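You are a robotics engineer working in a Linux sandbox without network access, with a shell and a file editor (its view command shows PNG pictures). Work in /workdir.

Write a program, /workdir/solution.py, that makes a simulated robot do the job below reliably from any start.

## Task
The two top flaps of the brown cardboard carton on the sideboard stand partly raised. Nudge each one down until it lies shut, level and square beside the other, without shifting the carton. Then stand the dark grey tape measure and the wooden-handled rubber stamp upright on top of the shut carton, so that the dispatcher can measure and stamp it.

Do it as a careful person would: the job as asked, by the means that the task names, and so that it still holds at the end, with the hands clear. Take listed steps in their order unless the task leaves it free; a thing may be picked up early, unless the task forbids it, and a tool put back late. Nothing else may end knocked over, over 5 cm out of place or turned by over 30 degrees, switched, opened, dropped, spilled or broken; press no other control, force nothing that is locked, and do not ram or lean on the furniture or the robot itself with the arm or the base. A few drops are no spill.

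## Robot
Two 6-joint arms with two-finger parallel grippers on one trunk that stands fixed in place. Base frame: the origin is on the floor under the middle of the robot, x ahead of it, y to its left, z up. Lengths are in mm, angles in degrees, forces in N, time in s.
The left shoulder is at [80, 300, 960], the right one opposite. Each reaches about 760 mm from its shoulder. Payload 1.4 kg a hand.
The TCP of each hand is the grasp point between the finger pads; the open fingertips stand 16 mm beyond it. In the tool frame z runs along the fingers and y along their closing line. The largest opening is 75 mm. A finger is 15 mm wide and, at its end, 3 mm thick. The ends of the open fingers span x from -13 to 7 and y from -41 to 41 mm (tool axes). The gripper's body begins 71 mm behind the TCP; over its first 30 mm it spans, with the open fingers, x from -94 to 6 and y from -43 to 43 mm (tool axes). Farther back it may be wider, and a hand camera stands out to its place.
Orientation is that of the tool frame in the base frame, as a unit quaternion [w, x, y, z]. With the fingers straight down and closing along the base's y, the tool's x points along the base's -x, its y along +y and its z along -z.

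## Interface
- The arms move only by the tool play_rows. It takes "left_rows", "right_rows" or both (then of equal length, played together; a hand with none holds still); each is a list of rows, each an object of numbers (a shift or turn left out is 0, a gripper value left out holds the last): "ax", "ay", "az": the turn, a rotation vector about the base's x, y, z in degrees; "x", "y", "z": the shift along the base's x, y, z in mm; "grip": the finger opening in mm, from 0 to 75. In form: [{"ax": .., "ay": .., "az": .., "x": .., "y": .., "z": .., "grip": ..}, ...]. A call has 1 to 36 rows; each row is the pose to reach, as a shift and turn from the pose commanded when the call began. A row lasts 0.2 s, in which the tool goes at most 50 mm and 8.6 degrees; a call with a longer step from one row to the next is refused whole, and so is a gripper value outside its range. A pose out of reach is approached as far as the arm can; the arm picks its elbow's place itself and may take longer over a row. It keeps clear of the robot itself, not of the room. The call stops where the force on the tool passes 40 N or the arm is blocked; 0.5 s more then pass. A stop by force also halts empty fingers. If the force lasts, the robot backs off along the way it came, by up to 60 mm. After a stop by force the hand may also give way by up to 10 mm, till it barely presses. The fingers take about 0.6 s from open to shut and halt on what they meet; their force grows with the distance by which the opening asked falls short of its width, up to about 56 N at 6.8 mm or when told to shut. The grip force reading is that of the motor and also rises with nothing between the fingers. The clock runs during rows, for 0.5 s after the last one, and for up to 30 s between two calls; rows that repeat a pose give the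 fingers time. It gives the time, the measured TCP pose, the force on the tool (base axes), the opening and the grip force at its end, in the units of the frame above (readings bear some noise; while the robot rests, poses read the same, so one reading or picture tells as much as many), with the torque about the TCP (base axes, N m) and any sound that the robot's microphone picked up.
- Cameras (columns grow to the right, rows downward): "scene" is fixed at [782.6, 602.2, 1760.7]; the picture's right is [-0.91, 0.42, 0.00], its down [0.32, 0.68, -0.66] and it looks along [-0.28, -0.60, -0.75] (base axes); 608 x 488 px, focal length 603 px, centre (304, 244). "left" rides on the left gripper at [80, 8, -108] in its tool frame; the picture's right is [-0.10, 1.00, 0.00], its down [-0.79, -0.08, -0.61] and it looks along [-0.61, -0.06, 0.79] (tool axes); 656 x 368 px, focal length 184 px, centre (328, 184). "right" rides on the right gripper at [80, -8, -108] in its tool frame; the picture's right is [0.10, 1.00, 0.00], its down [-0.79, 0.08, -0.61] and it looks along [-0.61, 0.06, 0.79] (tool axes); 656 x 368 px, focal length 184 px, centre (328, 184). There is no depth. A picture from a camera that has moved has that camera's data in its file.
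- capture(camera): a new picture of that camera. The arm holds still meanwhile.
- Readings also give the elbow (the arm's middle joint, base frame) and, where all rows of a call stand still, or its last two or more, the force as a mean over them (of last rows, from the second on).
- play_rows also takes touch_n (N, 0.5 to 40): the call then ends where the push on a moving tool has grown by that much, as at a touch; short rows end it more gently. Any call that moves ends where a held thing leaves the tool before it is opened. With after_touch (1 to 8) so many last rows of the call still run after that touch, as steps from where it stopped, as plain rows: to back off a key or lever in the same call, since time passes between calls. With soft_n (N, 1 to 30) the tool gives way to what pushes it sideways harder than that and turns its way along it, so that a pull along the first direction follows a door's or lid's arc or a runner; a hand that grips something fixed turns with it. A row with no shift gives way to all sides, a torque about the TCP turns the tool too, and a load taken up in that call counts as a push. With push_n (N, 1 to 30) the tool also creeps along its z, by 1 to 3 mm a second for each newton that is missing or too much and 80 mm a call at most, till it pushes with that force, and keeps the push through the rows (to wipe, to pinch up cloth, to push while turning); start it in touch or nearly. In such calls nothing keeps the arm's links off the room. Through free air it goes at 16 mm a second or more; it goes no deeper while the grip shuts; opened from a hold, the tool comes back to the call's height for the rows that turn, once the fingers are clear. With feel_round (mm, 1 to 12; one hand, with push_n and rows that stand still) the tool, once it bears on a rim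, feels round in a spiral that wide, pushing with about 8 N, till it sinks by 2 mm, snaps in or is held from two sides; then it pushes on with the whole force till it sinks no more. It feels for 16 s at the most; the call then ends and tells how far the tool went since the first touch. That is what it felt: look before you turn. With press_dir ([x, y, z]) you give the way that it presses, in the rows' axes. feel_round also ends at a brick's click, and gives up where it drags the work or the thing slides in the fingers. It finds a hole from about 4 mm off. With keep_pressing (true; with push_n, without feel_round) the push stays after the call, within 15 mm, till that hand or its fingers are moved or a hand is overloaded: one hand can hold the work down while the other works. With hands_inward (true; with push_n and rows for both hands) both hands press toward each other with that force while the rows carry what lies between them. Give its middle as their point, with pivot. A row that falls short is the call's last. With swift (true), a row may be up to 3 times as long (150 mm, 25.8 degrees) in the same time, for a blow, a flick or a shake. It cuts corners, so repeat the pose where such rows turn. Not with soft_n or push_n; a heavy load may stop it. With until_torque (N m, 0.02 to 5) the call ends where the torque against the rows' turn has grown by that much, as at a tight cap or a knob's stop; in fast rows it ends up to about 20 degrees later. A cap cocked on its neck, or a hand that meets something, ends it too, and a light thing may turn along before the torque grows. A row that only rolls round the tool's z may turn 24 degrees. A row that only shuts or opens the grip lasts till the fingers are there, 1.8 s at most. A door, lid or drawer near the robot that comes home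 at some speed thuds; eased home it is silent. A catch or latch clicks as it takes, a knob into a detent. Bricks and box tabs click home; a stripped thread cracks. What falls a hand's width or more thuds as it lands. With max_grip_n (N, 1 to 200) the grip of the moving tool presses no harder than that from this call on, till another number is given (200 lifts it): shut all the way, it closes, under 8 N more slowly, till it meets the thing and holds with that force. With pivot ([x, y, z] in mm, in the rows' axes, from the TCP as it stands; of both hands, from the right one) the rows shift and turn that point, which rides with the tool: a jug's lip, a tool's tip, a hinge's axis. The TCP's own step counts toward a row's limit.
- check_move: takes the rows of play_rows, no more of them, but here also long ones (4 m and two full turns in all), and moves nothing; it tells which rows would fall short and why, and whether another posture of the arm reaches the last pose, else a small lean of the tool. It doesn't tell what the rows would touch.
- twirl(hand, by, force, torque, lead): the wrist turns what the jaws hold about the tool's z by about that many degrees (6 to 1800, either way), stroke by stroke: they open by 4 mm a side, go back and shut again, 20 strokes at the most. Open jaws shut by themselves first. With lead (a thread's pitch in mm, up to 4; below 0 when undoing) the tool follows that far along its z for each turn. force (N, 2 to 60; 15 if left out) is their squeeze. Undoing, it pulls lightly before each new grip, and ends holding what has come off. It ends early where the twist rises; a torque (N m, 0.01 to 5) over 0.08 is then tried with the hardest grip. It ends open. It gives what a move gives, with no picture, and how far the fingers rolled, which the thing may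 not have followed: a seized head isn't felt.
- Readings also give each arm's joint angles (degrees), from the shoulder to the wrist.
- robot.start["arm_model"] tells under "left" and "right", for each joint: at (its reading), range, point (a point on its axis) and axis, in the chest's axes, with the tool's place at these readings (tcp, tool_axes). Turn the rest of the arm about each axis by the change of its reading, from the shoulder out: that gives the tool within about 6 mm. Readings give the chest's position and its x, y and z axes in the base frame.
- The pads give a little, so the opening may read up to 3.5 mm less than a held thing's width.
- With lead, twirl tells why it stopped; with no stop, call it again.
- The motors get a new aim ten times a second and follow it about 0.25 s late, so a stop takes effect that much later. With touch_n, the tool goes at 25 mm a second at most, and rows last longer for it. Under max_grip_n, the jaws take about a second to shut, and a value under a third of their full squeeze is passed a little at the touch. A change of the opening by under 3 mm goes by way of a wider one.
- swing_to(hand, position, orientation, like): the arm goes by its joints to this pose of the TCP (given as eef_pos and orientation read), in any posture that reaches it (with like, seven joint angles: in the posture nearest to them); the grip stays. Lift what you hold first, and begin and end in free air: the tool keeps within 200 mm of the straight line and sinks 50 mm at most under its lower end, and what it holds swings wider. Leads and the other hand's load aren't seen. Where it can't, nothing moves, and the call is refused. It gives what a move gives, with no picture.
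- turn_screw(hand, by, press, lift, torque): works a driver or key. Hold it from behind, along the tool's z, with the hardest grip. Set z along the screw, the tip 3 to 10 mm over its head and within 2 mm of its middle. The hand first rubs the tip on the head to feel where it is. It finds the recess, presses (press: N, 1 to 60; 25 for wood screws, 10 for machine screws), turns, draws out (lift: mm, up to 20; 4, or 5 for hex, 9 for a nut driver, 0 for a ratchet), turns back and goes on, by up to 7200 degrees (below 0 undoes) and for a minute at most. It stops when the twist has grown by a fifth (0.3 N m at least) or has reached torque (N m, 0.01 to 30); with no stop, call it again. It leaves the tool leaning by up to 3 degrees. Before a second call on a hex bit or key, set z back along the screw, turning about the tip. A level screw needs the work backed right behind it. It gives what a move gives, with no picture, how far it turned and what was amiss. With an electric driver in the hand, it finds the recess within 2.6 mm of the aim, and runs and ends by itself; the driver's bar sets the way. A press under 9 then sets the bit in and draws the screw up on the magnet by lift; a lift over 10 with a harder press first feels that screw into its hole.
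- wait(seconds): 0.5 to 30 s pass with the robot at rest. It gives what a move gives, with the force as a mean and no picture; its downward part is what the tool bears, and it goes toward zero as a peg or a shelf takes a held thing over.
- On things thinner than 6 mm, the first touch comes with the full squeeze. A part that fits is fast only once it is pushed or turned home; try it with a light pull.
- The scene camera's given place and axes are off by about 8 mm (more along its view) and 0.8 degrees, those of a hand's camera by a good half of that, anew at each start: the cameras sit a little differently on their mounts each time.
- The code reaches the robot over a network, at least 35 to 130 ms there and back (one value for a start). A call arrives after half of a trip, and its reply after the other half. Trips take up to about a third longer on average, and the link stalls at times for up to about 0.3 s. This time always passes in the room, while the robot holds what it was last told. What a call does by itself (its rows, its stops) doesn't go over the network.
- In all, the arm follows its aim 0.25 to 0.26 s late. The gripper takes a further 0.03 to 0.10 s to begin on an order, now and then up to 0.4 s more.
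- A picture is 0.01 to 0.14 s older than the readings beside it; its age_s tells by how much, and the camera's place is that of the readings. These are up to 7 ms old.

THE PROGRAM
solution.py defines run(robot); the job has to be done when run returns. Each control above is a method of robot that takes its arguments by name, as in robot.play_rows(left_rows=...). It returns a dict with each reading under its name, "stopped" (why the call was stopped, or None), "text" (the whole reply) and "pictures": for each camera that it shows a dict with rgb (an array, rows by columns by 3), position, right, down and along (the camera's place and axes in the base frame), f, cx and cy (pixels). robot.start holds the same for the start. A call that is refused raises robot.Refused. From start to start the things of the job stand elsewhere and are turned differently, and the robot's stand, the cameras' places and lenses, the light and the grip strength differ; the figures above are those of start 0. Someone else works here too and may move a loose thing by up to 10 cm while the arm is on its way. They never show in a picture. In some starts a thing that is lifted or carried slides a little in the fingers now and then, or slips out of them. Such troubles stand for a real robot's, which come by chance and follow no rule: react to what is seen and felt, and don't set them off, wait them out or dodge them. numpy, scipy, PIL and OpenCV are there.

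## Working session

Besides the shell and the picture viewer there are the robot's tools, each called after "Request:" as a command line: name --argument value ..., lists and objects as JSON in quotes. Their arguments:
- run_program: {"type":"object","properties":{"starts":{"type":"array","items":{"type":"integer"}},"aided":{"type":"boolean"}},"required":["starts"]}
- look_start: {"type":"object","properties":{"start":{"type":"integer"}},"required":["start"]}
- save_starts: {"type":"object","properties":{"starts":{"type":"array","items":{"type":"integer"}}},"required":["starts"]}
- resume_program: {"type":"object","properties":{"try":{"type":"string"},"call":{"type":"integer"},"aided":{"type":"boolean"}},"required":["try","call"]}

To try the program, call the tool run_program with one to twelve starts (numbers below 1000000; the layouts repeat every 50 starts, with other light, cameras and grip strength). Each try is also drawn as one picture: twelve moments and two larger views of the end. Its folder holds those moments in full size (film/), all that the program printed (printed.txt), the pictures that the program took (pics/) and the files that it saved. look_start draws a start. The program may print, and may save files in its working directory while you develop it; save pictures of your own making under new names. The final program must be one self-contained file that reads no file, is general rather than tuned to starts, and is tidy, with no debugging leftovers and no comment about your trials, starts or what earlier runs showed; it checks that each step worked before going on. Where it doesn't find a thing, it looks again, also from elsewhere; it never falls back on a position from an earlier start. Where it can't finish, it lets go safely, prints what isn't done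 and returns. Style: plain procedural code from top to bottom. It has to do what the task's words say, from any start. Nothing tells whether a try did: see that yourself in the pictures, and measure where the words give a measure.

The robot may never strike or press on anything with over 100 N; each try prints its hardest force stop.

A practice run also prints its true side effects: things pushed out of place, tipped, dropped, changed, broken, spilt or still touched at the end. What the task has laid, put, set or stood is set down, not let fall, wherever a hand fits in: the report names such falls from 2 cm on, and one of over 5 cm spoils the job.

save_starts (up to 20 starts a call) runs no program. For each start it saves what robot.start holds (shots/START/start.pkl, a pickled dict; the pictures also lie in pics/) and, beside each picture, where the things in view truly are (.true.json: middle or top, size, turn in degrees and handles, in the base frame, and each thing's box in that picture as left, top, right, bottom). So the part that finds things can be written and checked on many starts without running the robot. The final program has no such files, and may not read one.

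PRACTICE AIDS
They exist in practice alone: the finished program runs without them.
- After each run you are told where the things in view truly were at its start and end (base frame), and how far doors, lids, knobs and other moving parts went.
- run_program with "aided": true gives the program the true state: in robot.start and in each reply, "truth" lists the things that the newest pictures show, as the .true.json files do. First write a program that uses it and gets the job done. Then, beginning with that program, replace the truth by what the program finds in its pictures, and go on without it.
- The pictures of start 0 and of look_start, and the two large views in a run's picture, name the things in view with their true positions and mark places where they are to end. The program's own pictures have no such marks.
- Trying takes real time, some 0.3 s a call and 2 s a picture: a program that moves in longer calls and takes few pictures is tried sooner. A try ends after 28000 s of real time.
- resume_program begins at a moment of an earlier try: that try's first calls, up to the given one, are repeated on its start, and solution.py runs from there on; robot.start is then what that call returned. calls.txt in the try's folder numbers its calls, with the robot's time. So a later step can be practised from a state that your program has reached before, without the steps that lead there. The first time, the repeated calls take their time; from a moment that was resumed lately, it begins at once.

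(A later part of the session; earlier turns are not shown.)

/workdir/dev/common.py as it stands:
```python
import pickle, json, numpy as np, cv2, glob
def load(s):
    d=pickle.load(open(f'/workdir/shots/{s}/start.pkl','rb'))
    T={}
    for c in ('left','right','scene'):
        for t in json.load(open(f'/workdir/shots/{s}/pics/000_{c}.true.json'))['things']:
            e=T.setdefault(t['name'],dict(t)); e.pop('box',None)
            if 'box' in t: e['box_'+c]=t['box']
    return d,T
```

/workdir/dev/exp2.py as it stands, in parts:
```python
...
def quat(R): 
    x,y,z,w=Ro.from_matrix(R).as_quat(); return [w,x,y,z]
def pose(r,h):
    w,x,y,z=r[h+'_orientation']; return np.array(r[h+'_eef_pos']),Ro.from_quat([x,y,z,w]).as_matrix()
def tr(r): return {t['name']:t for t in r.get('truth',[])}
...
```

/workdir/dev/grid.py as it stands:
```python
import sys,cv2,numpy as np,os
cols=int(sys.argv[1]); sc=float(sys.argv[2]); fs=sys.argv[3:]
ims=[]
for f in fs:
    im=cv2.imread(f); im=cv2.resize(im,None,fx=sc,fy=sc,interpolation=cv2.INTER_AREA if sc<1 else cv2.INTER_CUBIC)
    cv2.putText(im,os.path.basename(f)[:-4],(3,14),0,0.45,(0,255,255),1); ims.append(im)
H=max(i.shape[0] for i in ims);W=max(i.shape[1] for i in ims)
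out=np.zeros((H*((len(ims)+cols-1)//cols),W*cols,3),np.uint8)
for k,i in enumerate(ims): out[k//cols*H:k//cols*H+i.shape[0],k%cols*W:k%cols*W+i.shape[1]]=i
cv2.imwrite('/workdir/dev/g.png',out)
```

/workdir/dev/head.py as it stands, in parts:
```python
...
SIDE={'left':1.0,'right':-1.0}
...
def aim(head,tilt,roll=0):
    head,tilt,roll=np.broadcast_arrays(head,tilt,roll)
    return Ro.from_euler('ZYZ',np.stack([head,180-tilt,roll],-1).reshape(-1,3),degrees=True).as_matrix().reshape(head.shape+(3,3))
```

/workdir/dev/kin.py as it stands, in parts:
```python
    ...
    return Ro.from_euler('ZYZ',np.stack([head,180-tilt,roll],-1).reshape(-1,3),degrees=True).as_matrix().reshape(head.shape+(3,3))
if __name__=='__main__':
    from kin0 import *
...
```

View /workdir/dev/g.png

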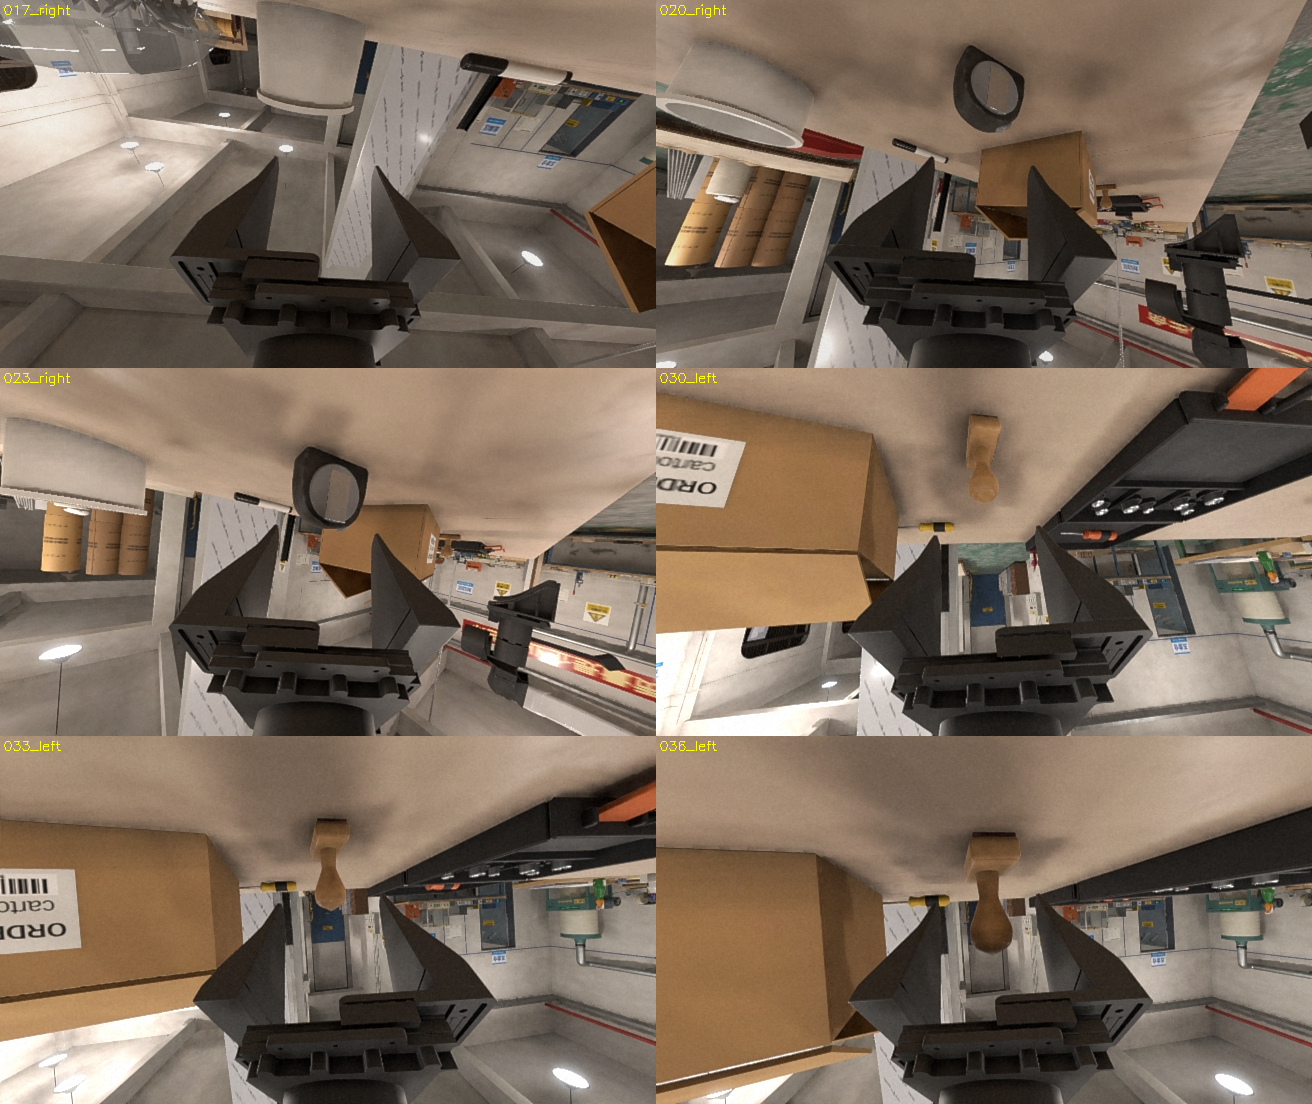

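```bash
cd /workdir/dev && cat >> common.py <<'E'
def loadpic(f):
    j=json.load(open(f[:-4]+'.json')); j={k:(np.array(v) if isinstance(v,list) else v) for k,v in j.items()}
    j['rgb']=cv2.imread(f)[:,:,::-1].copy(); return j
def proj(c,P):
    d=np.asarray(P)-c['position']; z=d@c['along']
    return np.stack([c['cx']+c['f']*(d@c['right'])/z,c['cy']+c['f']*(d@c['down'])/z],-1)
E
cat > col.py <<'E'
from common import *
np.set_printoptions(precision=2,suppress=True,linewidth=170)
A=[];B=[];rows=[]
for s in range(40):
    d,T=load(s);c=d['pictures']['scene']
    f=np.log(cv2.GaussianBlur(c['rgb'].astype(np.float32),(0,0),0.8)+8)
    F=np.dstack([f.mean(2),f[...,0]-f[...,1],f[...,1]-f[...,2]])
    g=np.mgrid[470:780:10,-400:400:10,920:921].reshape(3,-1).T
    uv=proj(c,g).round().astype(int);uv=uv[(uv>=0).all(1)&(uv<[608,488]).all(1)]
    v=F[uv[:,1],uv[:,0]];t=np.median(v,0)
    def at(n,fy=.5):
        b=T[n]['box_scene'];return F[int(b[1]+(b[3]-b[1])*fy),(b[0]+b[2])//2]-t
    rows.append(np.r_[t,at('untaped carton front flap'),at('untaped carton',.85),at('rubber stamp',.2),at('tape measure',.1)])
    for n,L in(('tape measure',A),('rubber stamp',B)):
        b=T[n]['box_scene'];L.append(cv2.resize(cv2.getRectSubPix(c['rgb'],(80,80),((b[0]+b[2])/2,(b[1]+b[3])/2)),None,fx=2,fy=2,interpolation=cv2.INTER_CUBIC))
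    if T['right case latch']['axis']!=[0,-1,0]: print(s,T['right case latch']['axis'])
rows=np.array(rows);print(np.percentile(rows,[0,10,50,90,100],axis=0))
cv2.imwrite('g.png',np.vstack([np.hstack(L[i:i+10]) for L in(A,B) for i in(0,10,20)])[:,:,::-1])
E
python3 col.py
```

```text
[[ 4.61  0.08  0.05 -0.29  0.08  0.2  -0.69  0.12  0.2  -0.79  0.09  0.21 -0.83 -0.11 -0.13]
 [ 4.89  0.1   0.06 -0.22  0.09  0.21 -0.52  0.13  0.23 -0.49  0.11  0.23 -0.71 -0.1  -0.1 ]
 [ 5.07  0.13  0.11 -0.13  0.11  0.22 -0.44  0.16  0.25 -0.24  0.14  0.25 -0.61 -0.07 -0.07]
 [ 5.19  0.17  0.14  0.03  0.12  0.24 -0.25  0.17  0.27 -0.05  0.19  0.3  -0.46 -0.06 -0.05]
 [ 5.25  0.21  0.19  0.08  0.14  0.25 -0.17  0.19  0.3   0.11  0.22  0.3  -0.27 -0.05 -0.04]]
```

View /workdir/dev/g.png

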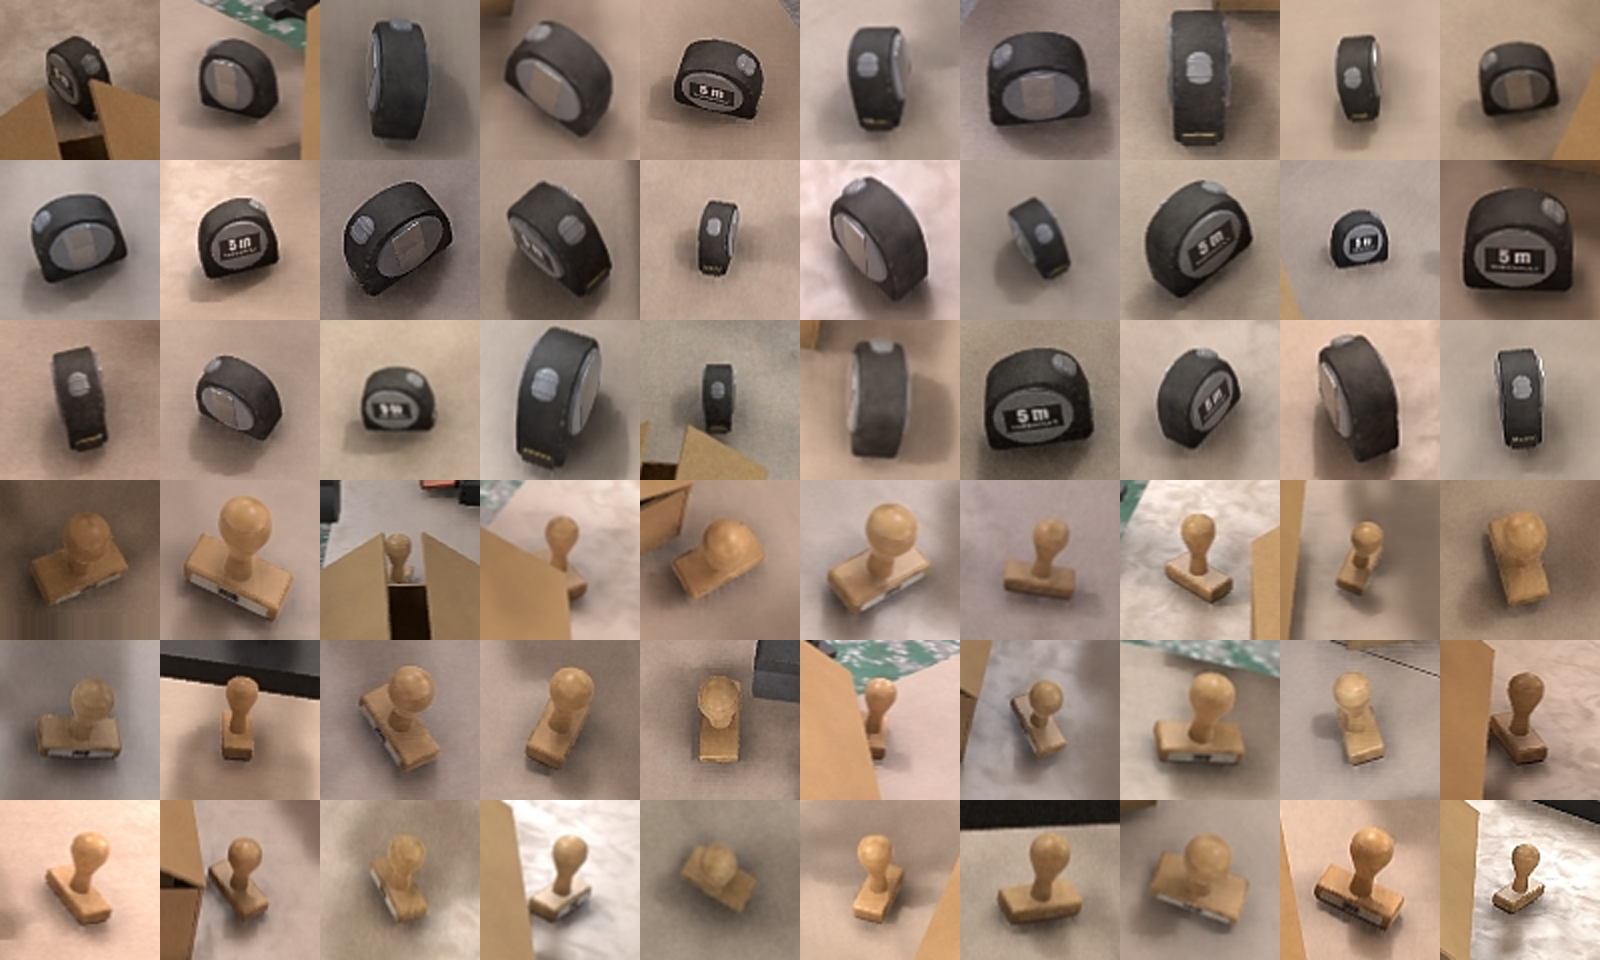

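```bash
cd /workdir/dev && cat > vis0.py <<'E'
import cv2, numpy as np
from scipy.spatial.transform import Rotation as Ro
TABLE=920.
HALF_L,HALF_W,HINGE_Z,FLAP=140.,100.,128.,99.
def rot(v): return Ro.from_rotvec(v,degrees=True).as_matrix()
def project(view,pts):
    d=(pts-view['eye'])@view['axes'].T
    return view['centre']+view['f']*d[...,:2]/np.maximum(d[...,2:],1.0)
def sample(img,uv):
    m=np.clip(uv,-9,9999).astype(np.float32).reshape(-1,uv.shape[-2],2)
    out=np.concatenate([cv2.remap(img,m[i:i+30000],None,cv2.INTER_LINEAR) for i in range(0,len(m),30000)])
    return out.reshape(uv.shape[:-1]+img.shape[2:])
def make_view(pic):
    v={'eye':np.array(pic['position'],float),'axes':np.array([pic['right'],pic['down'],pic['along']]),'f':pic['f'],'centre':np.array([pic['cx'],pic['cy']])-.5,'rgb':pic['rgb']}
    f=np.log(cv2.GaussianBlur(pic['rgb'].astype(np.float32),(0,0),0.7)+8)
    F=np.dstack([f.mean(2),f[...,0]-f[...,1],f[...,1]-f[...,2]])
    v['seen']=np.ones(F.shape[:2],np.float32)
    uv=project(v,np.mgrid[470:780:10,-400:400:10,920:921].reshape(3,-1).T)
    s=sample(F,uv)[sample(v['seen'],uv)>.99]
    v['col']=F-np.median(s,0); v['pivot']=v['eye']
    return v
def carton_points(c):
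    x,y,z,yaw,a,b=c[:6]
    P=[]
    for s,ang in((1,a),(-1,b)):
        ca,sa=np.cos(np.radians(ang)),np.sin(np.radians(ang))
        for v,h in((HALF_W,0),(HALF_W,HINGE_Z),(HALF_W-FLAP*ca+1.5*sa,HINGE_Z+FLAP*sa+1.5*ca)):
            P+=[(HALF_L,s*v,h),(-HALF_L,s*v,h)]
    return np.array(P)@rot([0,0,yaw]).T+[x,y,z]
FACES=[(0,1,2),(6,7,8),(0,6,2),(1,7,3),(2,3,4),(8,9,10),(0,1,6)]
EDGES=np.array([(0,1),(2,3),(4,5),(0,2),(1,3),(2,4),(3,5),(6,7),(8,9),(10,11),(6,8),(7,9),(8,10),(9,11),(0,6),(1,7),(2,8),(3,9)])
def carton_edges(view,V):
    i,j,t=[],[],[]
    for a,b in EDGES:
        n=int(np.linalg.norm(V[a]-V[b])/8)
        i+=[a]*n;j+=[b]*n;t+=list((np.arange(n)+.5)/n)
    i,j,t=np.array(i),np.array(j),np.array(t)[:,None]
    ray=V[i]*(1-t)+V[j]*t-view['eye']
    ok=ray@view['axes'][2]>20
    for o,a,b in FACES:
        u,w=V[a]-V[o],V[b]-V[o];n=np.cross(u,w)
        k=((V[o]-view['eye'])@n)/(ray@n+1e-9)
        hit=view['eye']+k[:,None]*ray-V[o]
        ok&=~((k>0)&(k<.995)&(abs(hit@u/(u@u)-.5)<.5)&(abs(hit@w/(w@w)-.5)<.5))
    return i[ok],j[ok],t[ok]
WEIGHT=np.array([1,1.5,1.5],np.float32)
def fit(view,points,edges,x0,sigma,ranges,turn_sigma):
    prior=np.r_[x0,0,0,0].astype(float);x=prior.copy();sigma=np.r_[sigma,[turn_sigma]*3]
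    def world(x): return (points(x[:-3])-view['pivot'])@rot(x[-3:])+view['pivot']
    for reach in ranges:
        V=world(x);i,j,t=edges(view,V)
        pix=lambda V,t=t:project(view,V[i]*(1-t)+V[j]*t)
        uv=pix(V);tan=pix(V,t+.01)-uv;tan/=np.linalg.norm(tan,axis=1,keepdims=True)+1e-9
        nor=tan[:,::-1]*[1,-1]
        offs=np.arange(-reach,reach+.01,.25)
        line=uv[:,None]+offs[None,:,None]*nor[:,None]
        g=sum(sample(view['col'],line+(k*tan+nor)[:,None])-sample(view['col'],line+(k*tan-nor)[:,None]) for k in(-1.5,0,1.5))/3
        g=np.linalg.norm(g*WEIGHT,axis=-1)
        seen=(sample(view['seen'],uv+nor*2)>.99)&(sample(view['seen'],uv-nor*2)>.99)
        g*=(sample(view['seen'],line+2*nor[:,None])>.99)&(sample(view['seen'],line-2*nor[:,None])>.99)
        peak=np.zeros_like(g);peak[:,1:-1]=g[:,1:-1]*((g[:,1:-1]>=g[:,2:])&(g[:,1:-1]>=g[:,:-2]))
        strength=peak**2/(peak**2+.08**2)
        best=np.argmax(strength*np.exp(-.5*(offs/reach*1.3)**2),1)
        d=offs[best];w=strength[np.arange(len(d)),best]*seen
        J=np.stack([((pix(world(x+e))-uv)*nor).sum(1)/.1 for e in .1*np.eye(len(x))],1)
        step=np.zeros(len(x))
        for _ in range(6):
            k=w/(1+((d-J@step)/(.25*reach))**2)**2/1.5**2
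            step=np.linalg.solve((J.T*k)@J+np.diag(sigma**-2.),(J.T*k)@d+(prior-x)/sigma**2)
        x+=step
    match=(w*np.exp(-.5*((d-J@step)/1.2)**2)).sum()/max(seen.sum(),1)
    return x[:-3],x[-3:],match,seen.mean(),pix(world(x))[seen]
def woody(view):
    c=view['col']
    return (np.clip((c[...,1]+c[...,2]-.12)/.12,0,1)*(c[...,2]>.09)*(c[...,1]>.02)*(c[...,1]<.36)*(c[...,2]<.5)).astype(np.float32)
def find_carton(view):
    wood=(cv2.GaussianBlur(woody(view),(0,0),3)-.5)*view['seen']
    spots=np.mgrid[360:820:15,-260:261:15,TABLE:TABLE+1].reshape(3,-1).T
    found=[]
    for yaw in range(0,180,10):
        V=carton_points([0,0,0,yaw,30,30])
        uv=project(view,spots[:,None]+V)
        dirs=np.stack([np.cos(np.arange(24)*np.pi/12),np.sin(np.arange(24)*np.pi/12)])
        hull=np.take_along_axis(uv,(uv@dirs).argmax(1)[...,None],1)
        side=np.roll(hull,-1,1)-hull;L=np.linalg.norm(side,axis=-1);out=side[...,::-1]*[1,-1]/(L[...,None]+1e-6)
        s=sum(((sample(wood,hull+t*side-6*out)-sample(wood,hull+t*side+6*out))*L).sum(1) for t in(.1,.3,.5,.7,.9))/5/L.sum(1)
        found.append((s.max(),[*spots[s.argmax()],yaw,30,30]))
    fits=[fit(view,carton_points,carton_edges,c,[50,50,6,20,10,10],[12,10,8,6,4,3,2.5],.5) for _,c in sorted(found,reverse=True)[:3]]
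    return max(fits,key=lambda f:f[2]),sorted(found)[-1][0]
def draw(view,uv,sc=1):
    im=cv2.resize(view['rgb'][:,:,::-1],None,fx=sc,fy=sc,interpolation=cv2.INTER_CUBIC)
    for p in uv: cv2.circle(im,tuple(((p+.5)*sc-.5).round().astype(int)),0 if sc==1 else 1,(0,255,0),-1)
    return im
if __name__=='__main__':
    from common import *
    import time
    np.set_printoptions(precision=1,suppress=True,linewidth=170)
    E=[]
    for s in range(40):
        d,T=load(s);v=make_view(d['pictures']['scene']);t0=time.time()
        (x,r,m,sn,uv),sc=find_carton(v);c=T['untaped carton']
        e=np.r_[x[:2]-c['centre'][:2],x[2]-920,(x[3]-c['yaw']+90)%180-90,x[4:]];E.append(e)
        print(s,e,r,'%.2f %.2f %.1fs'%(m,sc,time.time()-t0))
    print(np.mean(E,0),np.std(E,0))
E
python3 vis0.py
```

```text
0 [ 4.2  6.3  0.3 -0.6 31.6 31.8] [-0.1 -0.1  0. ] 0.80 0.86 0.2s
1 [-0.7  3.8  3.6  0.7 31.1 32.2] [ 0.5 -0.8  0. ] 0.78 0.69 0.2s
2 [-8.7 -1.2  2.2  0.5 31.4 31.9] [-0.2 -0.   0. ] 0.82 0.77 0.2s
3 [-16.3  -9.3   2.6   1.   31.7  31.7] [-0.2 -0.2 -0. ] 0.78 0.70 0.2s
4 [-3.   2.3 -3.3  0.1 31.8 31.9] [ 0.5 -0.1  0. ] 0.77 0.84 0.2s
5 [ 6.9  3.2 13.1  0.2 31.8 31.8] [ 0.6 -1.1 -0. ] 0.75 0.62 0.2s
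6 [ 2.4 -3.5  6.1  0.3 32.8 29.8] [-0.5 -0.2 -0. ] 0.82 0.71 0.2s
7 [14.6  7.5  0.3 -0.4 34.6 30.6] [-0.4  0.6 -0. ] 0.71 0.71 0.2s
8 [ 14.1 -19.7   3.5   1.   32.3  31.8] [-0.1 -0.4  0. ] 0.84 0.72 0.2s
9 [ -3.3 -15.1   2.4   0.1  30.9  32.3] [ 0.4 -0.   0. ] 0.74 0.73 0.2s
10 [ 2.7 10.4 10.9 -0.1 32.1 32.4] [ 0.2 -0.3 -0. ] 0.77 0.64 0.2s
11 [  8.3 -12.5   1.    0.2  31.9  30.8] [ 0.1 -0.6 -0. ] 0.80 0.76 0.2s
12 [  0.7 -16.6   3.8   0.3  32.6  31.8] [-0.2 -0.7  0. ] 0.81 0.67 0.2s
13 [12.9  6.6  2.5 -0.2 32.1 31.4] [-0.  -0.4  0. ] 0.80 0.72 0.2s
14 [ 0.1 12.5  7.8  0.3 32.2 32.5] [ 0.5  0.1 -0. ] 0.81 0.80 0.2s
15 [ 4.7 -4.6 -1.1 -0.1 31.8 31.9] [-0.5  0.2 -0. ] 0.82 0.65 0.2s
16 [-4.6  6.5  1.4 -0.4 31.6 31.5] [ 0.1 -0.1 -0. ] 0.83 0.87 0.2s
17 [ 4.3  4.6  4.8  0.6 31.9 32.2] [ 0.2 -0.3  0. ] 0.74 0.57 0.2s
18 [-7.8 14.1 -0.7  0.5 32.3 31.5] [-0.2  0.3  0. ] 0.85 0.85 0.2s
19 [ 1.8 -7.3  1.8 -0.1 31.4 32.9] [-0.3 -0.3  0. ] 0.81 0.76 0.2s
20 [  9.5 -10.5  -0.4  -0.1  31.6  31.9] [-0.4 -0.5  0. ] 0.78 0.74 0.2s
21 [ 20.1 -13.5   2.5   0.3  32.2  31. ] [ 0.2 -0.5 -0. ] 0.84 0.76 0.2s
22 [ 15.3 -12.7   4.6  -0.2  34.4  30.4] [ 0.6 -0.3 -0. ] 0.73 0.78 0.2s
23 [-4.4 -0.1 -5.7  0.3 30.5 32.5] [ 0.4 -0.2 -0. ] 0.76 0.66 0.2s
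24 [-3.1 -0.4  3.5 -1.  32.1 31.2] [ 0.5  0.2 -0. ] 0.80 0.79 0.2s
25 [ -3.3 -27.7  10.7   0.4  33.   30.6] [-1.   0.2 -0. ] 0.75 0.80 0.2s
26 [-10.1   5.2  -5.7  -0.2  31.8  31.9] [-0.2  0.2 -0. ] 0.76 0.61 0.2s
27 [ 5.3  3.8  3.5  0.1 32.2 31.4] [-0. -0. -0.] 0.78 0.87 0.2s
28 [ 8.8 12.2  7.6 -0.2 32.4 32.1] [-0.2 -0.7  0. ] 0.82 0.76 0.2s
29 [10.  -7.  -2.3  0.6 32.4 31.8] [-0.1 -0.   0. ] 0.85 0.75 0.2s
30 [23.3  6.  14.  -0.2 31.2 32.4] [-0.2 -1.   0. ] 0.82 0.45 0.2s
31 [-8.1 -4.5  3.8  0.3 31.6 32.2] [-0.1 -0.3 -0. ] 0.71 0.74 0.2s
32 [ -9.8 -15.2   7.1   0.6  32.5  32.1] [-1.   0.1 -0. ] 0.77 0.73 0.2s
33 [-7.2 15.2  3.1 -0.4 31.5 33.6] [ 0.1 -0.3 -0. ] 0.76 0.70 0.2s
34 [ 0.1 13.   2.5 -0.3 19.3 31.2] [ 0.1  0.  -0. ] 0.79 0.78 0.2s
35 [27.5  6.2  5.5 -1.2 32.1 31.6] [-0.5 -0.5  0. ] 0.79 0.80 0.2s
36 [15.6  1.6 11.1 -0.2 31.9 32.9] [-0.5 -0.9 -0. ] 0.87 0.61 0.2s
37 [ 5.3  1.2 11.8  0.3 32.7 30.7] [-0.5 -0.4  0. ] 0.82 0.70 0.2s
38 [-25.5  -5.1  -7.5   1.   31.3  32.6] [-0.   0.3 -0. ] 0.80 0.84 0.2s
39 [ 8.5 -3.  -0.1  0.3 31.2 32.1] [ 0.4 -0.5  0. ] 0.80 0.71 0.2s
[ 2.8 -1.2  3.3  0.1 31.7 31.8] [10.6 10.1  4.9  0.5  2.1  0.7]
```

```bash
cd /workdir/dev && cat > geo.py <<'E'
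from vis0 import *
from common import *
np.set_printoptions(precision=1,suppress=True,linewidth=170)
def pts(c,ang=34.85):
    x,y,z,yaw,hw,hz,fv,fz,fl=c
    P=[]
    for s in(1,-1):
        for l,v,h in((140,hw,0),(140,hw,hz),(fl,fv,fz)): P+=[(l,s*v,h),(-l,s*v,h)]
    return np.array(P)@rot([0,0,yaw]).T+[x,y,z]
G=[]
for s in range(40):
    d,T=load(s);v=make_view(d['pictures']['scene'])
    (x,r,m,sn,uv),sc=find_carton(v)
    x,r,m,sn,uv=fit(v,pts,carton_edges,[*x[:4],100,128,18,182,140],[50,50,6,20,5,5,5,5,5],[6,4,3,2.5,2.5],.5)
    G.append(np.r_[x[2],x[4:],m*100])
    if s==7: a=draw(v,uv,3)[450:1250,950:1650]
print(np.median(G,0),np.std(G,0))
v=make_view(loadpic('../runs/004_start0/pics/030_left.png'))
x,r,m,sn,uv=fit(v,carton_points,carton_edges,[595,89,920,-101.4,34.8,34.8],[8,8,6,.1,.1,.1],[16,12,10,8,6,4,3,2.5],3);print(x,r,m)
cv2.imwrite('g.png',np.hstack([a,draw(v,uv,3)[50:850,0:800]]))
E
python3 geo.py
```

```text
[923.7 100.5 128.3  16.8 183.1 141.3  73.5] [ 5.4  1.   2.1  0.6  1.5  1.6 12.1]
[ 592.7   90.2  917.3 -101.4   34.8   34.8] [-0.5  2.1  0.3] 0.7462764840853694
```

View /workdir/dev/g.png

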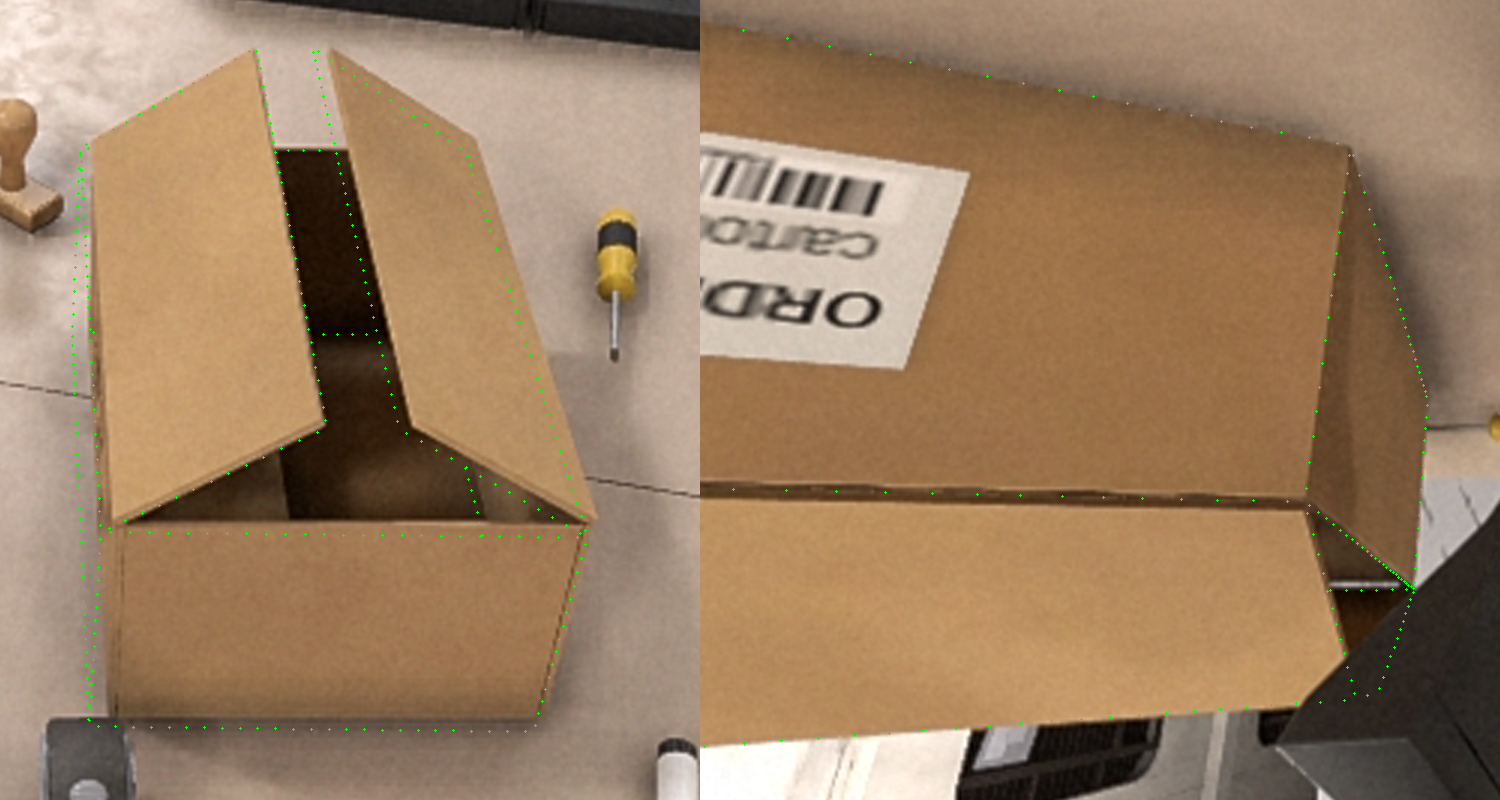

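```bash
cd /workdir/dev && cat > man.py <<'E'
from vis0 import *
from common import *
np.set_printoptions(precision=1,suppress=True,linewidth=170)
def level(view):
    seg=cv2.createLineSegmentDetector().detect(cv2.cvtColor(view['rgb'],cv2.COLOR_RGB2GRAY))[0].reshape(-1,2,2)
    L=np.linalg.norm(seg[:,0]-seg[:,1],axis=1)
    ok=(L>14)&(sample(view['seen'],seg).min(1)>.99);seg,L=seg[ok],L[ok]
    rays=np.concatenate([(seg-view['centre'])/view['f'],np.ones((len(seg),2,1))],-1)@view['axes']
    n=np.cross(rays[:,0],rays[:,1]);n/=np.linalg.norm(n,axis=1,keepdims=True)
    r=np.zeros(3)
    for tol in(4,3,2,1.5,1,1,.7,.7,.7):
        m=n@rot(r).T;k=abs(m).argmin(1);e=np.eye(3)[k]
        d=np.degrees((m*e).sum(1));J=np.cross(m,e)
        w=np.minimum(L,120)/40/(1+(d/tol)**2)**2
        H=(J.T*w)@J+np.eye(3)/16
        r+=np.linalg.solve(H,-(J.T*w)@d-r/16)
    return r,np.sqrt(np.diag(np.linalg.inv(H)))
def hv(p):
    v=make_view(p);cv2.fillPoly(v['seen'],[np.array([[280,150],[160,255],[200,368],[455,368],[500,255],[375,150],[370,245],[285,245]])],0);return v
for f in sorted(glob.glob('../runs/004_start0/pics/*t.png')+glob.glob('../runs/003_start0/pics/005*t.png')):
    v=hv(loadpic(f))
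    x,r,m,sn,uv=fit(v,carton_points,carton_edges,[595,89,920,-101.4,34.8,34.8],[8,8,6,.1,.1,.1],[16,12,10,8,6,4,3,2.5],3);print(f[-14:],x[:3]-[595,89,920],r,'%.2f %.2f'%(m,sn),*level(v))
for s in range(1,12):
    d,T=load(s);c=T['untaped carton']
    for h in('left','right'):
        v=hv(d['pictures'][h])
        x,r,m,sn,uv=fit(v,carton_points,carton_edges,[*c['centre'][:2],920,c['yaw'],34.8,34.8],[8,8,6,.1,.1,.1],[16,12,10,8,6,4,3,2.5],3);print(s,h,x[:3]-[*c['centre'][:2],920],r,'%.2f %.2f'%(m,sn),*level(v))
E
python3 man.py
```

```text
s/005_left.png [-5.9  4.7 -4. ] [0.3 2.1 1.5] 0.72 0.50 [-0.5  2.  -0.1] [0.2 0.3 0.4]
s/000_left.png [-2.4  2.2  0.1] [-0.3  1.2  0.4] 0.86 0.20 [-0.5  0.8  0.7] [0.3 0.3 0.2]
/000_right.png [ 5.7 -3.5 -0.1] [-1.8 -1.3  1.3] 0.80 0.50 [-1.4 -1.1  1.6] [0.3 0.3 0.2]
/017_right.png [ 0.1 -3.1 -0.8] [-0.1 -1.  -0.2] 0.96 0.22 [-1.6 -1.1 -0.8] [0.2 0.2 0.3]
/020_right.png [ 3.   2.1 -3.7] [-1.7 -2.   0.3] 0.81 0.53 [-1.7 -2.   0.5] [0.2 0.2 0.3]
/023_right.png [2.6 4.3 0.5] [-1.2 -2.4  0.4] 0.80 0.54 [-1.8 -2.   0.1] [0.2 0.2 0.3]
/026_right.png [1.5 5.2 2. ] [-0.9 -2.3  0.6] 0.80 0.54 [-1.8 -1.9  0.1] [0.2 0.2 0.3]
s/030_left.png [-3.3  1.2 -5.3] [-0.4  2.6  0.2] 0.85 0.45 [-0.7  1.1  0.4] [0.2 0.2 0.4]
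s/033_left.png [-0.7 -0.1 -4.9] [-0.4  2.6  0.1] 0.88 0.38 [-0.7  1.3  0.1] [0.2 0.2 0.4]
s/036_left.png [-1.8  1.4 11.4] [-1.4 -2.4 -0.2] 0.70 0.32 [-0.9  1.2 -0. ] [0.3 0.2 0.5]
1 left [-0.1  0.1 -0.2] [-0.4 -0.1  0. ] 0.15 0.12 [1.1 1.6 1.5] [0.3 0.4 0.4]
1 right [-0.2  0.1 -0.1] [ 0.4  0.1 -0.3] 0.38 0.09 [-2.  -0.1 -0.4] [0.4 0.3 0.4]
2 left [-0.3  0.2 -0.6] [-0.5 -0.8  0.1] 0.92 0.13 [-0.2 -3.7  0.5] [0.3 0.4 0.3]
2 right [-0.5  0.7  0.1] [-1.1  0.9 -1. ] 0.90 0.12 [-1.3  1.  -2.5] [0.4 0.3 0.4]
3 left [-9.1 -5.9  0.8] [-1.3  1.3 -0.5] 0.67 0.62 [-0.9  1.3  0.8] [0.3 0.3 0.2]
3 right [-1.4 -7.5  4.7] [0.9 2.  1. ] 0.53 0.35 [-0.7  1.  -1.7] [0.3 0.3 0.2]
4 left [-1.4 -0.5  0.4] [-0.3  2.2  1.6] 0.84 0.15 [-0.4  2.3  1.9] [0.3 0.4 0.2]
4 right [-0.8  0.3 -1.3] [ 2.3  1.3 -1.1] 0.46 0.44 [ 2.4 -0.2  1.9] [0.2 0.3 0.2]
5 left [-0.1  0.2 -0.7] [ 0.5 -2.4 -0.6] 0.94 0.12 [ 0.  -2.8 -1.2] [0.2 0.3 0.4]
5 right [0.  0.  0.1] [ 0.2  0.3 -0.1] 0.92 0.10 [-0.2  1.   0.3] [0.3 0.3 0.4]
6 left [-4.1 -0.1 -4.2] [-0.1  1.8  1. ] 0.89 0.28 [-0.1  1.4  1.6] [0.3 0.3 0.2]
6 right [ 3.4 -4.7  0.7] [-0.7 -0.8 -1.6] 0.85 0.43 [-0.6 -0.2 -1.5] [0.3 0.3 0.2]
7 left [-0.5  0.  -1.5] [ 0.4 -2.1 -0.4] 0.81 0.10 [ 0.2 -3.2 -2. ] [0.3 0.3 0.4]
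7 right [-0.9  0.8  0.3] [ 0.4  0.7 -1.9] 0.95 0.13 [ 0.6  1.5 -2.8] [0.5 0.3 0.4]
8 left [ 7.9 -1.9  0.2] [ 0.5 -0.1  0.8] 0.38 0.41 [1.6 0.5 1.1] [0.3 0.3 0.2]
8 right [0.3 0.9 1.2] [-3.1 -2.1 -1.7] 0.70 0.31 [-2.4 -2.9 -3.7] [0.3 0.3 0.3]
9 left [ 2.5 -1.6 -0.1] [ 2.3 -0.3 -1.1] 0.26 0.39 [ 0.6  2.2 -3.8] [0.3 0.4 0.2]
9 right [-3.6  3.2 -5.1] [ 1.7  1.3 -0.5] 0.37 0.47 [ 0.9 -2.4  0.6] [0.2 0.3 0.3]
10 left [-1.3 -3.  -2.3] [-0.  -0.1 -1.1] 0.45 0.31 [-1.9 -1.  -3. ] [0.3 0.3 0.2]
10 right [0.8 1.9 1.8] [ 3.4  3.6 -1. ] 0.33 0.44 [ 2.8  1.3 -4.3] [0.3 0.3 0.2]
11 left [-1.1 -2.8 -1.5] [-0.3  2.2  0.3] 0.72 0.46 [0.8 2.3 0. ] [0.3 0.3 0.2]
11 right [-8.7 -5.7  5. ] [ 1.9  1.9 -1.3] 0.81 0.46 [ 1.9  2.2 -1.3] [0.3 0.3 0.2]
```

```bash
cd /workdir && sed '/^def run/,$d' dev/exp2.py > dev/exp3.py && cat >> dev/exp3.py <<'E'
def run(robot):
    T=tr(robot.start)
    rows=[{'z':35*(i+1)} for i in range(4)]
    robot.play_rows(left_rows=rows,right_rows=rows)
    for h,n,hd in (('right','tape measure',0),('left','rubber stamp',-6)):
        c=np.array(T[n]['centre']);c[2]=920
        r=robot.swing_to(hand=h,position=[380,330*SIDE[h],1180],orientation=quat(aim(0,50,0)))
        robot.capture(camera=h)
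        R=aim(hd,55,0)
        for back,up in ((50,110),(0,88)):
            p=c-back*R[:,2]+[0,0,up]
            r=robot.swing_to(hand=h,position=list(p),orientation=quat(R))
            print(p,pose(r,h)[0]);robot.capture(camera=h)
    def st(r): 
        t=tr(r).get(n,{});print(r['clock'],pose(r,h)[0],r['left_opening'],r['left_gripper_force'],r['left_contact_force'],r['stopped'],t.get('centre'),t.get('tilt'),t.get('yaw'))
    for zz in (-48,):
      r=robot.play_rows(left_rows=[{'z':zz*(i+1)/4} for i in range(4)]);st(r);robot.capture(camera=h)
    for k in range(2):
      r=robot.play_rows(left_rows=[{'grip':0}]*2,max_grip_n=30);st(r);robot.capture(camera=h)
      r=robot.play_rows(left_rows=[{'z':100*(i+1)/5} for i in range(5)]);st(r);robot.capture(camera=h)
      r=robot.play_rows(left_rows=[{'z':-80*(i+1)/5} for i in range(5)]);st(r)
      for i in range(8): r=robot.play_rows(left_rows=[{'z':-2.5},{'z':-5}]);st(r)
      r=robot.play_rows(left_rows=[{'grip':50}]*2);st(r)
      r=robot.play_rows(left_rows=[{'z':21},{'z':45}]);st(r)
E
cat dev/head.py dev/exp3.py > solution.py
```

```text
(no output)
```

Request:
run_program --starts '[2]' --aided true

```text
start 2: the program ran to its end; ended at 44 s after 45 calls; force stops 0; side effects: none; picture: runs/005_start2/film.png
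truly, at the start (base frame, mm): untaped carton front flap middle [586.0, 36.0, 1076.0], turned to 34.8 degrees (shut 0.0, open 170.0); untaped carton back flap middle [468.0, 22.0, 1076.0], turned to 34.9 degrees (shut 0.0, open 170.0); tape measure middle [681.0, -323.0, 953.0], turned 91.0 degrees; untaped carton middle [527.0, 29.0, 983.0], turned 96.0 degrees; rubber stamp middle [497.0, 333.0, 959.0], turned 84.0 degrees; pin box middle [485.0, -46.0, 954.0], turned 96.0 degrees; right case latch middle [537.0, 577.0, 934.0], turned to 100.0 degrees (shut 0.0, open 100.0); fourth sideboard door middle [421.0, 280.0, 477.0], turned to 0.0 degrees (shut 0.0, open 100.0)
truly, at the end (base frame, mm): untaped carton front flap middle [586.0, 36.0, 1076.0], turned to 34.8 degrees (shut 0.0, open 170.0); untaped carton back flap middle [468.0, 22.0, 1076.0], turned to 34.9 degrees (shut 0.0, open 170.0); tape measure middle [681.0, -323.0, 953.0], turned 91.0 degrees; untaped carton middle [527.0, 29.0, 983.0], turned 96.0 degrees; rubber stamp middle [513.0, 334.0, 959.0], turned 84.0 degrees; fittings tub middle [850.0, -400.0, 958.0], turned -90.0 degrees; right case latch middle [537.0, 577.0, 934.0], turned to 100.0 degrees (shut 0.0, open 100.0); marker pen middle [880.0, -150.0, 929.0], turned -90.0 degrees; hex socket middle [720.0, 560.0, 936.0], turned -90.0 degrees; screw bag middle [860.0, -604.0, 957.0]; pin box middle [485.0, -46.0, 954.0], turned 96.0 degrees; hex socket middle [750.0, 590.0, 936.0], turned -90.0 degrees; stubby screwdriver middle [850.0, 247.0, 931.0], turned -90.0 degrees; tool case middle [660.0, 665.0, 937.0], turned -90.0 degrees; hex socket middle [740.0, 640.0, 936.0], turned -90.0 degrees; left case latch middle [537.0,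 753.0, 934.0], turned to 100.0 degrees (shut 0.0, open 100.0)
truly, parts that move: untaped carton front flap turns from 0 (shut) to 170 (open) degrees: 34.8 at the start, 34.8 to 34.8 on the way, 34.8 at the end; untaped carton back flap turns from 0 (shut) to 170 (open) degrees: 34.9 at the start, 34.9 to 34.9 on the way, 34.9 at the end; right case latch turns from 0 (shut) to 100 (open) degrees: 100 at the start, 100 to 100 on the way, 100 at the end; fourth sideboard door turns from 0 (shut) to 100 (open) degrees: 0 at the start, 0 to 0 on the way, 0 at the end; left case latch turns from 0 (shut) to 100 (open) degrees: 100 at the start, 100 to 100 on the way, 100 at the end
23.  1058.7] [ 638.6 -324.  1055.5]
[ 681. -323. 1008.] [ 677.  -324.4 1007. ]
[ 456.3  337.3 1058.7] [ 456.7  336.8 1062.6]
[ 497.  333. 1008.] [ 496.4  333.7 1011.4]
10.2 [497.3 333.5 965.1] 75.0 0.0 [0.4, 1.1, 4.0] None [497.0, 333.0, 959.0] 0 84.0
13.2 [497.2 333.4 962.9] 30.2 27.0 [-2.1, 0.3, 0.1] None [497.0, 335.0, 959.0] 0 84.0
15.0 [ 495.8  333.3 1051.3] 30.2 26.5 [-1.0, 0.4, -4.3] None [496.0, 334.0, 1046.0] 2 84.0
16.8 [495.2 333.1 981.6] 30.2 26.2 [0.1, 0.6, 1.7] None [495.0, 334.0, 977.0] 1 84.0
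17.9 [494.9 333.7 977.1] 30.2 27.6 [-0.7, 0.2, 3.6] None [495.0, 334.0, 973.0] 1 84.0
18.9 [494.8 333.9 971.4] 30.2 26.9 [-0.2, 0.8, 2.4] None [495.0, 334.0, 967.0] 1 84.0
19.9 [495.2 333.2 966.3] 30.2 26.6 [-0.3, -0.3, 3.1] None [495.0, 334.0, 962.0] 1 84.0
21.0 [496.5 333.3 963.3] 30.2 27.5 [1.9, 0.7, 2.5] None [496.0, 334.0, 959.0] 0 84.0
22.0 [498.7 333.4 962.9] 30.2 26.4 [0.5, -0.2, 4.3] None [499.0, 335.0, 959.0] 1 84.0
23.1 [501.  334.  962.7] 30.2 26.3 [-0.7, 0.2, 2.7] None [502.0, 335.0, 959.0] 1 84.0
24.1 [503.9 333.8 962.1] 30.2 26.9 [-0.9, -0.2, 3.9] None [503.0, 335.0, 959.0] 0 84.0
25.1 [507.  333.9 961.4] 30.2 26.6 [-1.0, 0.3, 6.9] None [506.0, 335.0, 959.0] 0 84.0
26.4 [503.1 333.6 953.1] 50.2 0.0 [0.7, 0.2, 1.8] None [507.0, 335.0, 959.0] 0 84.0
27.4 [496.3 332.3 980.4] 50.2 0.0 [0.7, 0.6, -2.6] None [507.0, 335.0, 959.0] 0 84.0
29.5 [496.4 332.6 980.3] 28.8 27.3 [1.7, 0.3, 0.3] None [506.0, 333.0, 959.0] 0 85.0
31.2 [ 496.5  333.3 1079.5] 28.8 26.6 [-2.2, -0.4, -3.0] None [506.0, 333.0, 1058.0] 0 85.0
33.0 [ 495.6  332.9 1005.5] 28.8 27.3 [0.4, 0.2, 1.9] None [505.0, 333.0, 984.0] 0 85.0
34.1 [ 495.4  333.  1001.4] 28.8 27.0 [0.2, 0.0, 1.8] None [505.0, 333.0, 980.0] 0 85.0
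35.1 [495.  333.1 996.8] 28.8 27.5 [0.1, -0.5, 2.2] None [505.0, 332.0, 976.0] 0 85.0
36.2 [494.8 332.6 990.4] 28.8 27.5 [1.7, 0.6, 2.1] None [505.0, 332.0, 969.0] 0 85.0
37.2 [494.2 333.7 986.3] 28.8 26.8 [0.0, 0.8, 2.1] None [504.0, 332.0, 965.0] 0 85.0
38.3 [494.8 333.4 980.8] 28.8 27.2 [-0.2, 0.2, 2.0] None [505.0, 332.0, 960.0] 0 85.0
39.3 [497.  333.2 980. ] 28.8 26.9 [-1.4, -0.3, 2.4] None [507.0, 333.0, 959.0] 1 85.0
40.4 [500.1 333.6 979.6] 28.8 26.8 [0.1, 0.1, 3.3] None [510.0, 333.0, 960.0] 2 85.0
41.4 [502.  334.  979.2] 28.8 27.2 [0.0, -0.5, 4.0] None [512.0, 334.0, 959.0] 1 85.0
42.7 [499.6 333.6 973. ] 49.8 0.1 [-0.8, -0.5, 1.7] None [513.0, 334.0, 959.0] 0 84.0
43.8 [ 497.3  332.8 1004.3] 49.8 0.0 [-0.4, 0.5, -2.6] None [513.0, 334.0, 959.0] 0 84.0
```

```bash
cd /workdir/dev && python3 grid.py 3 0.9 $(ls ../runs/005_start2/pics/*t.png | grep -v 000_ | head -9)
```

```text
(no output)
```

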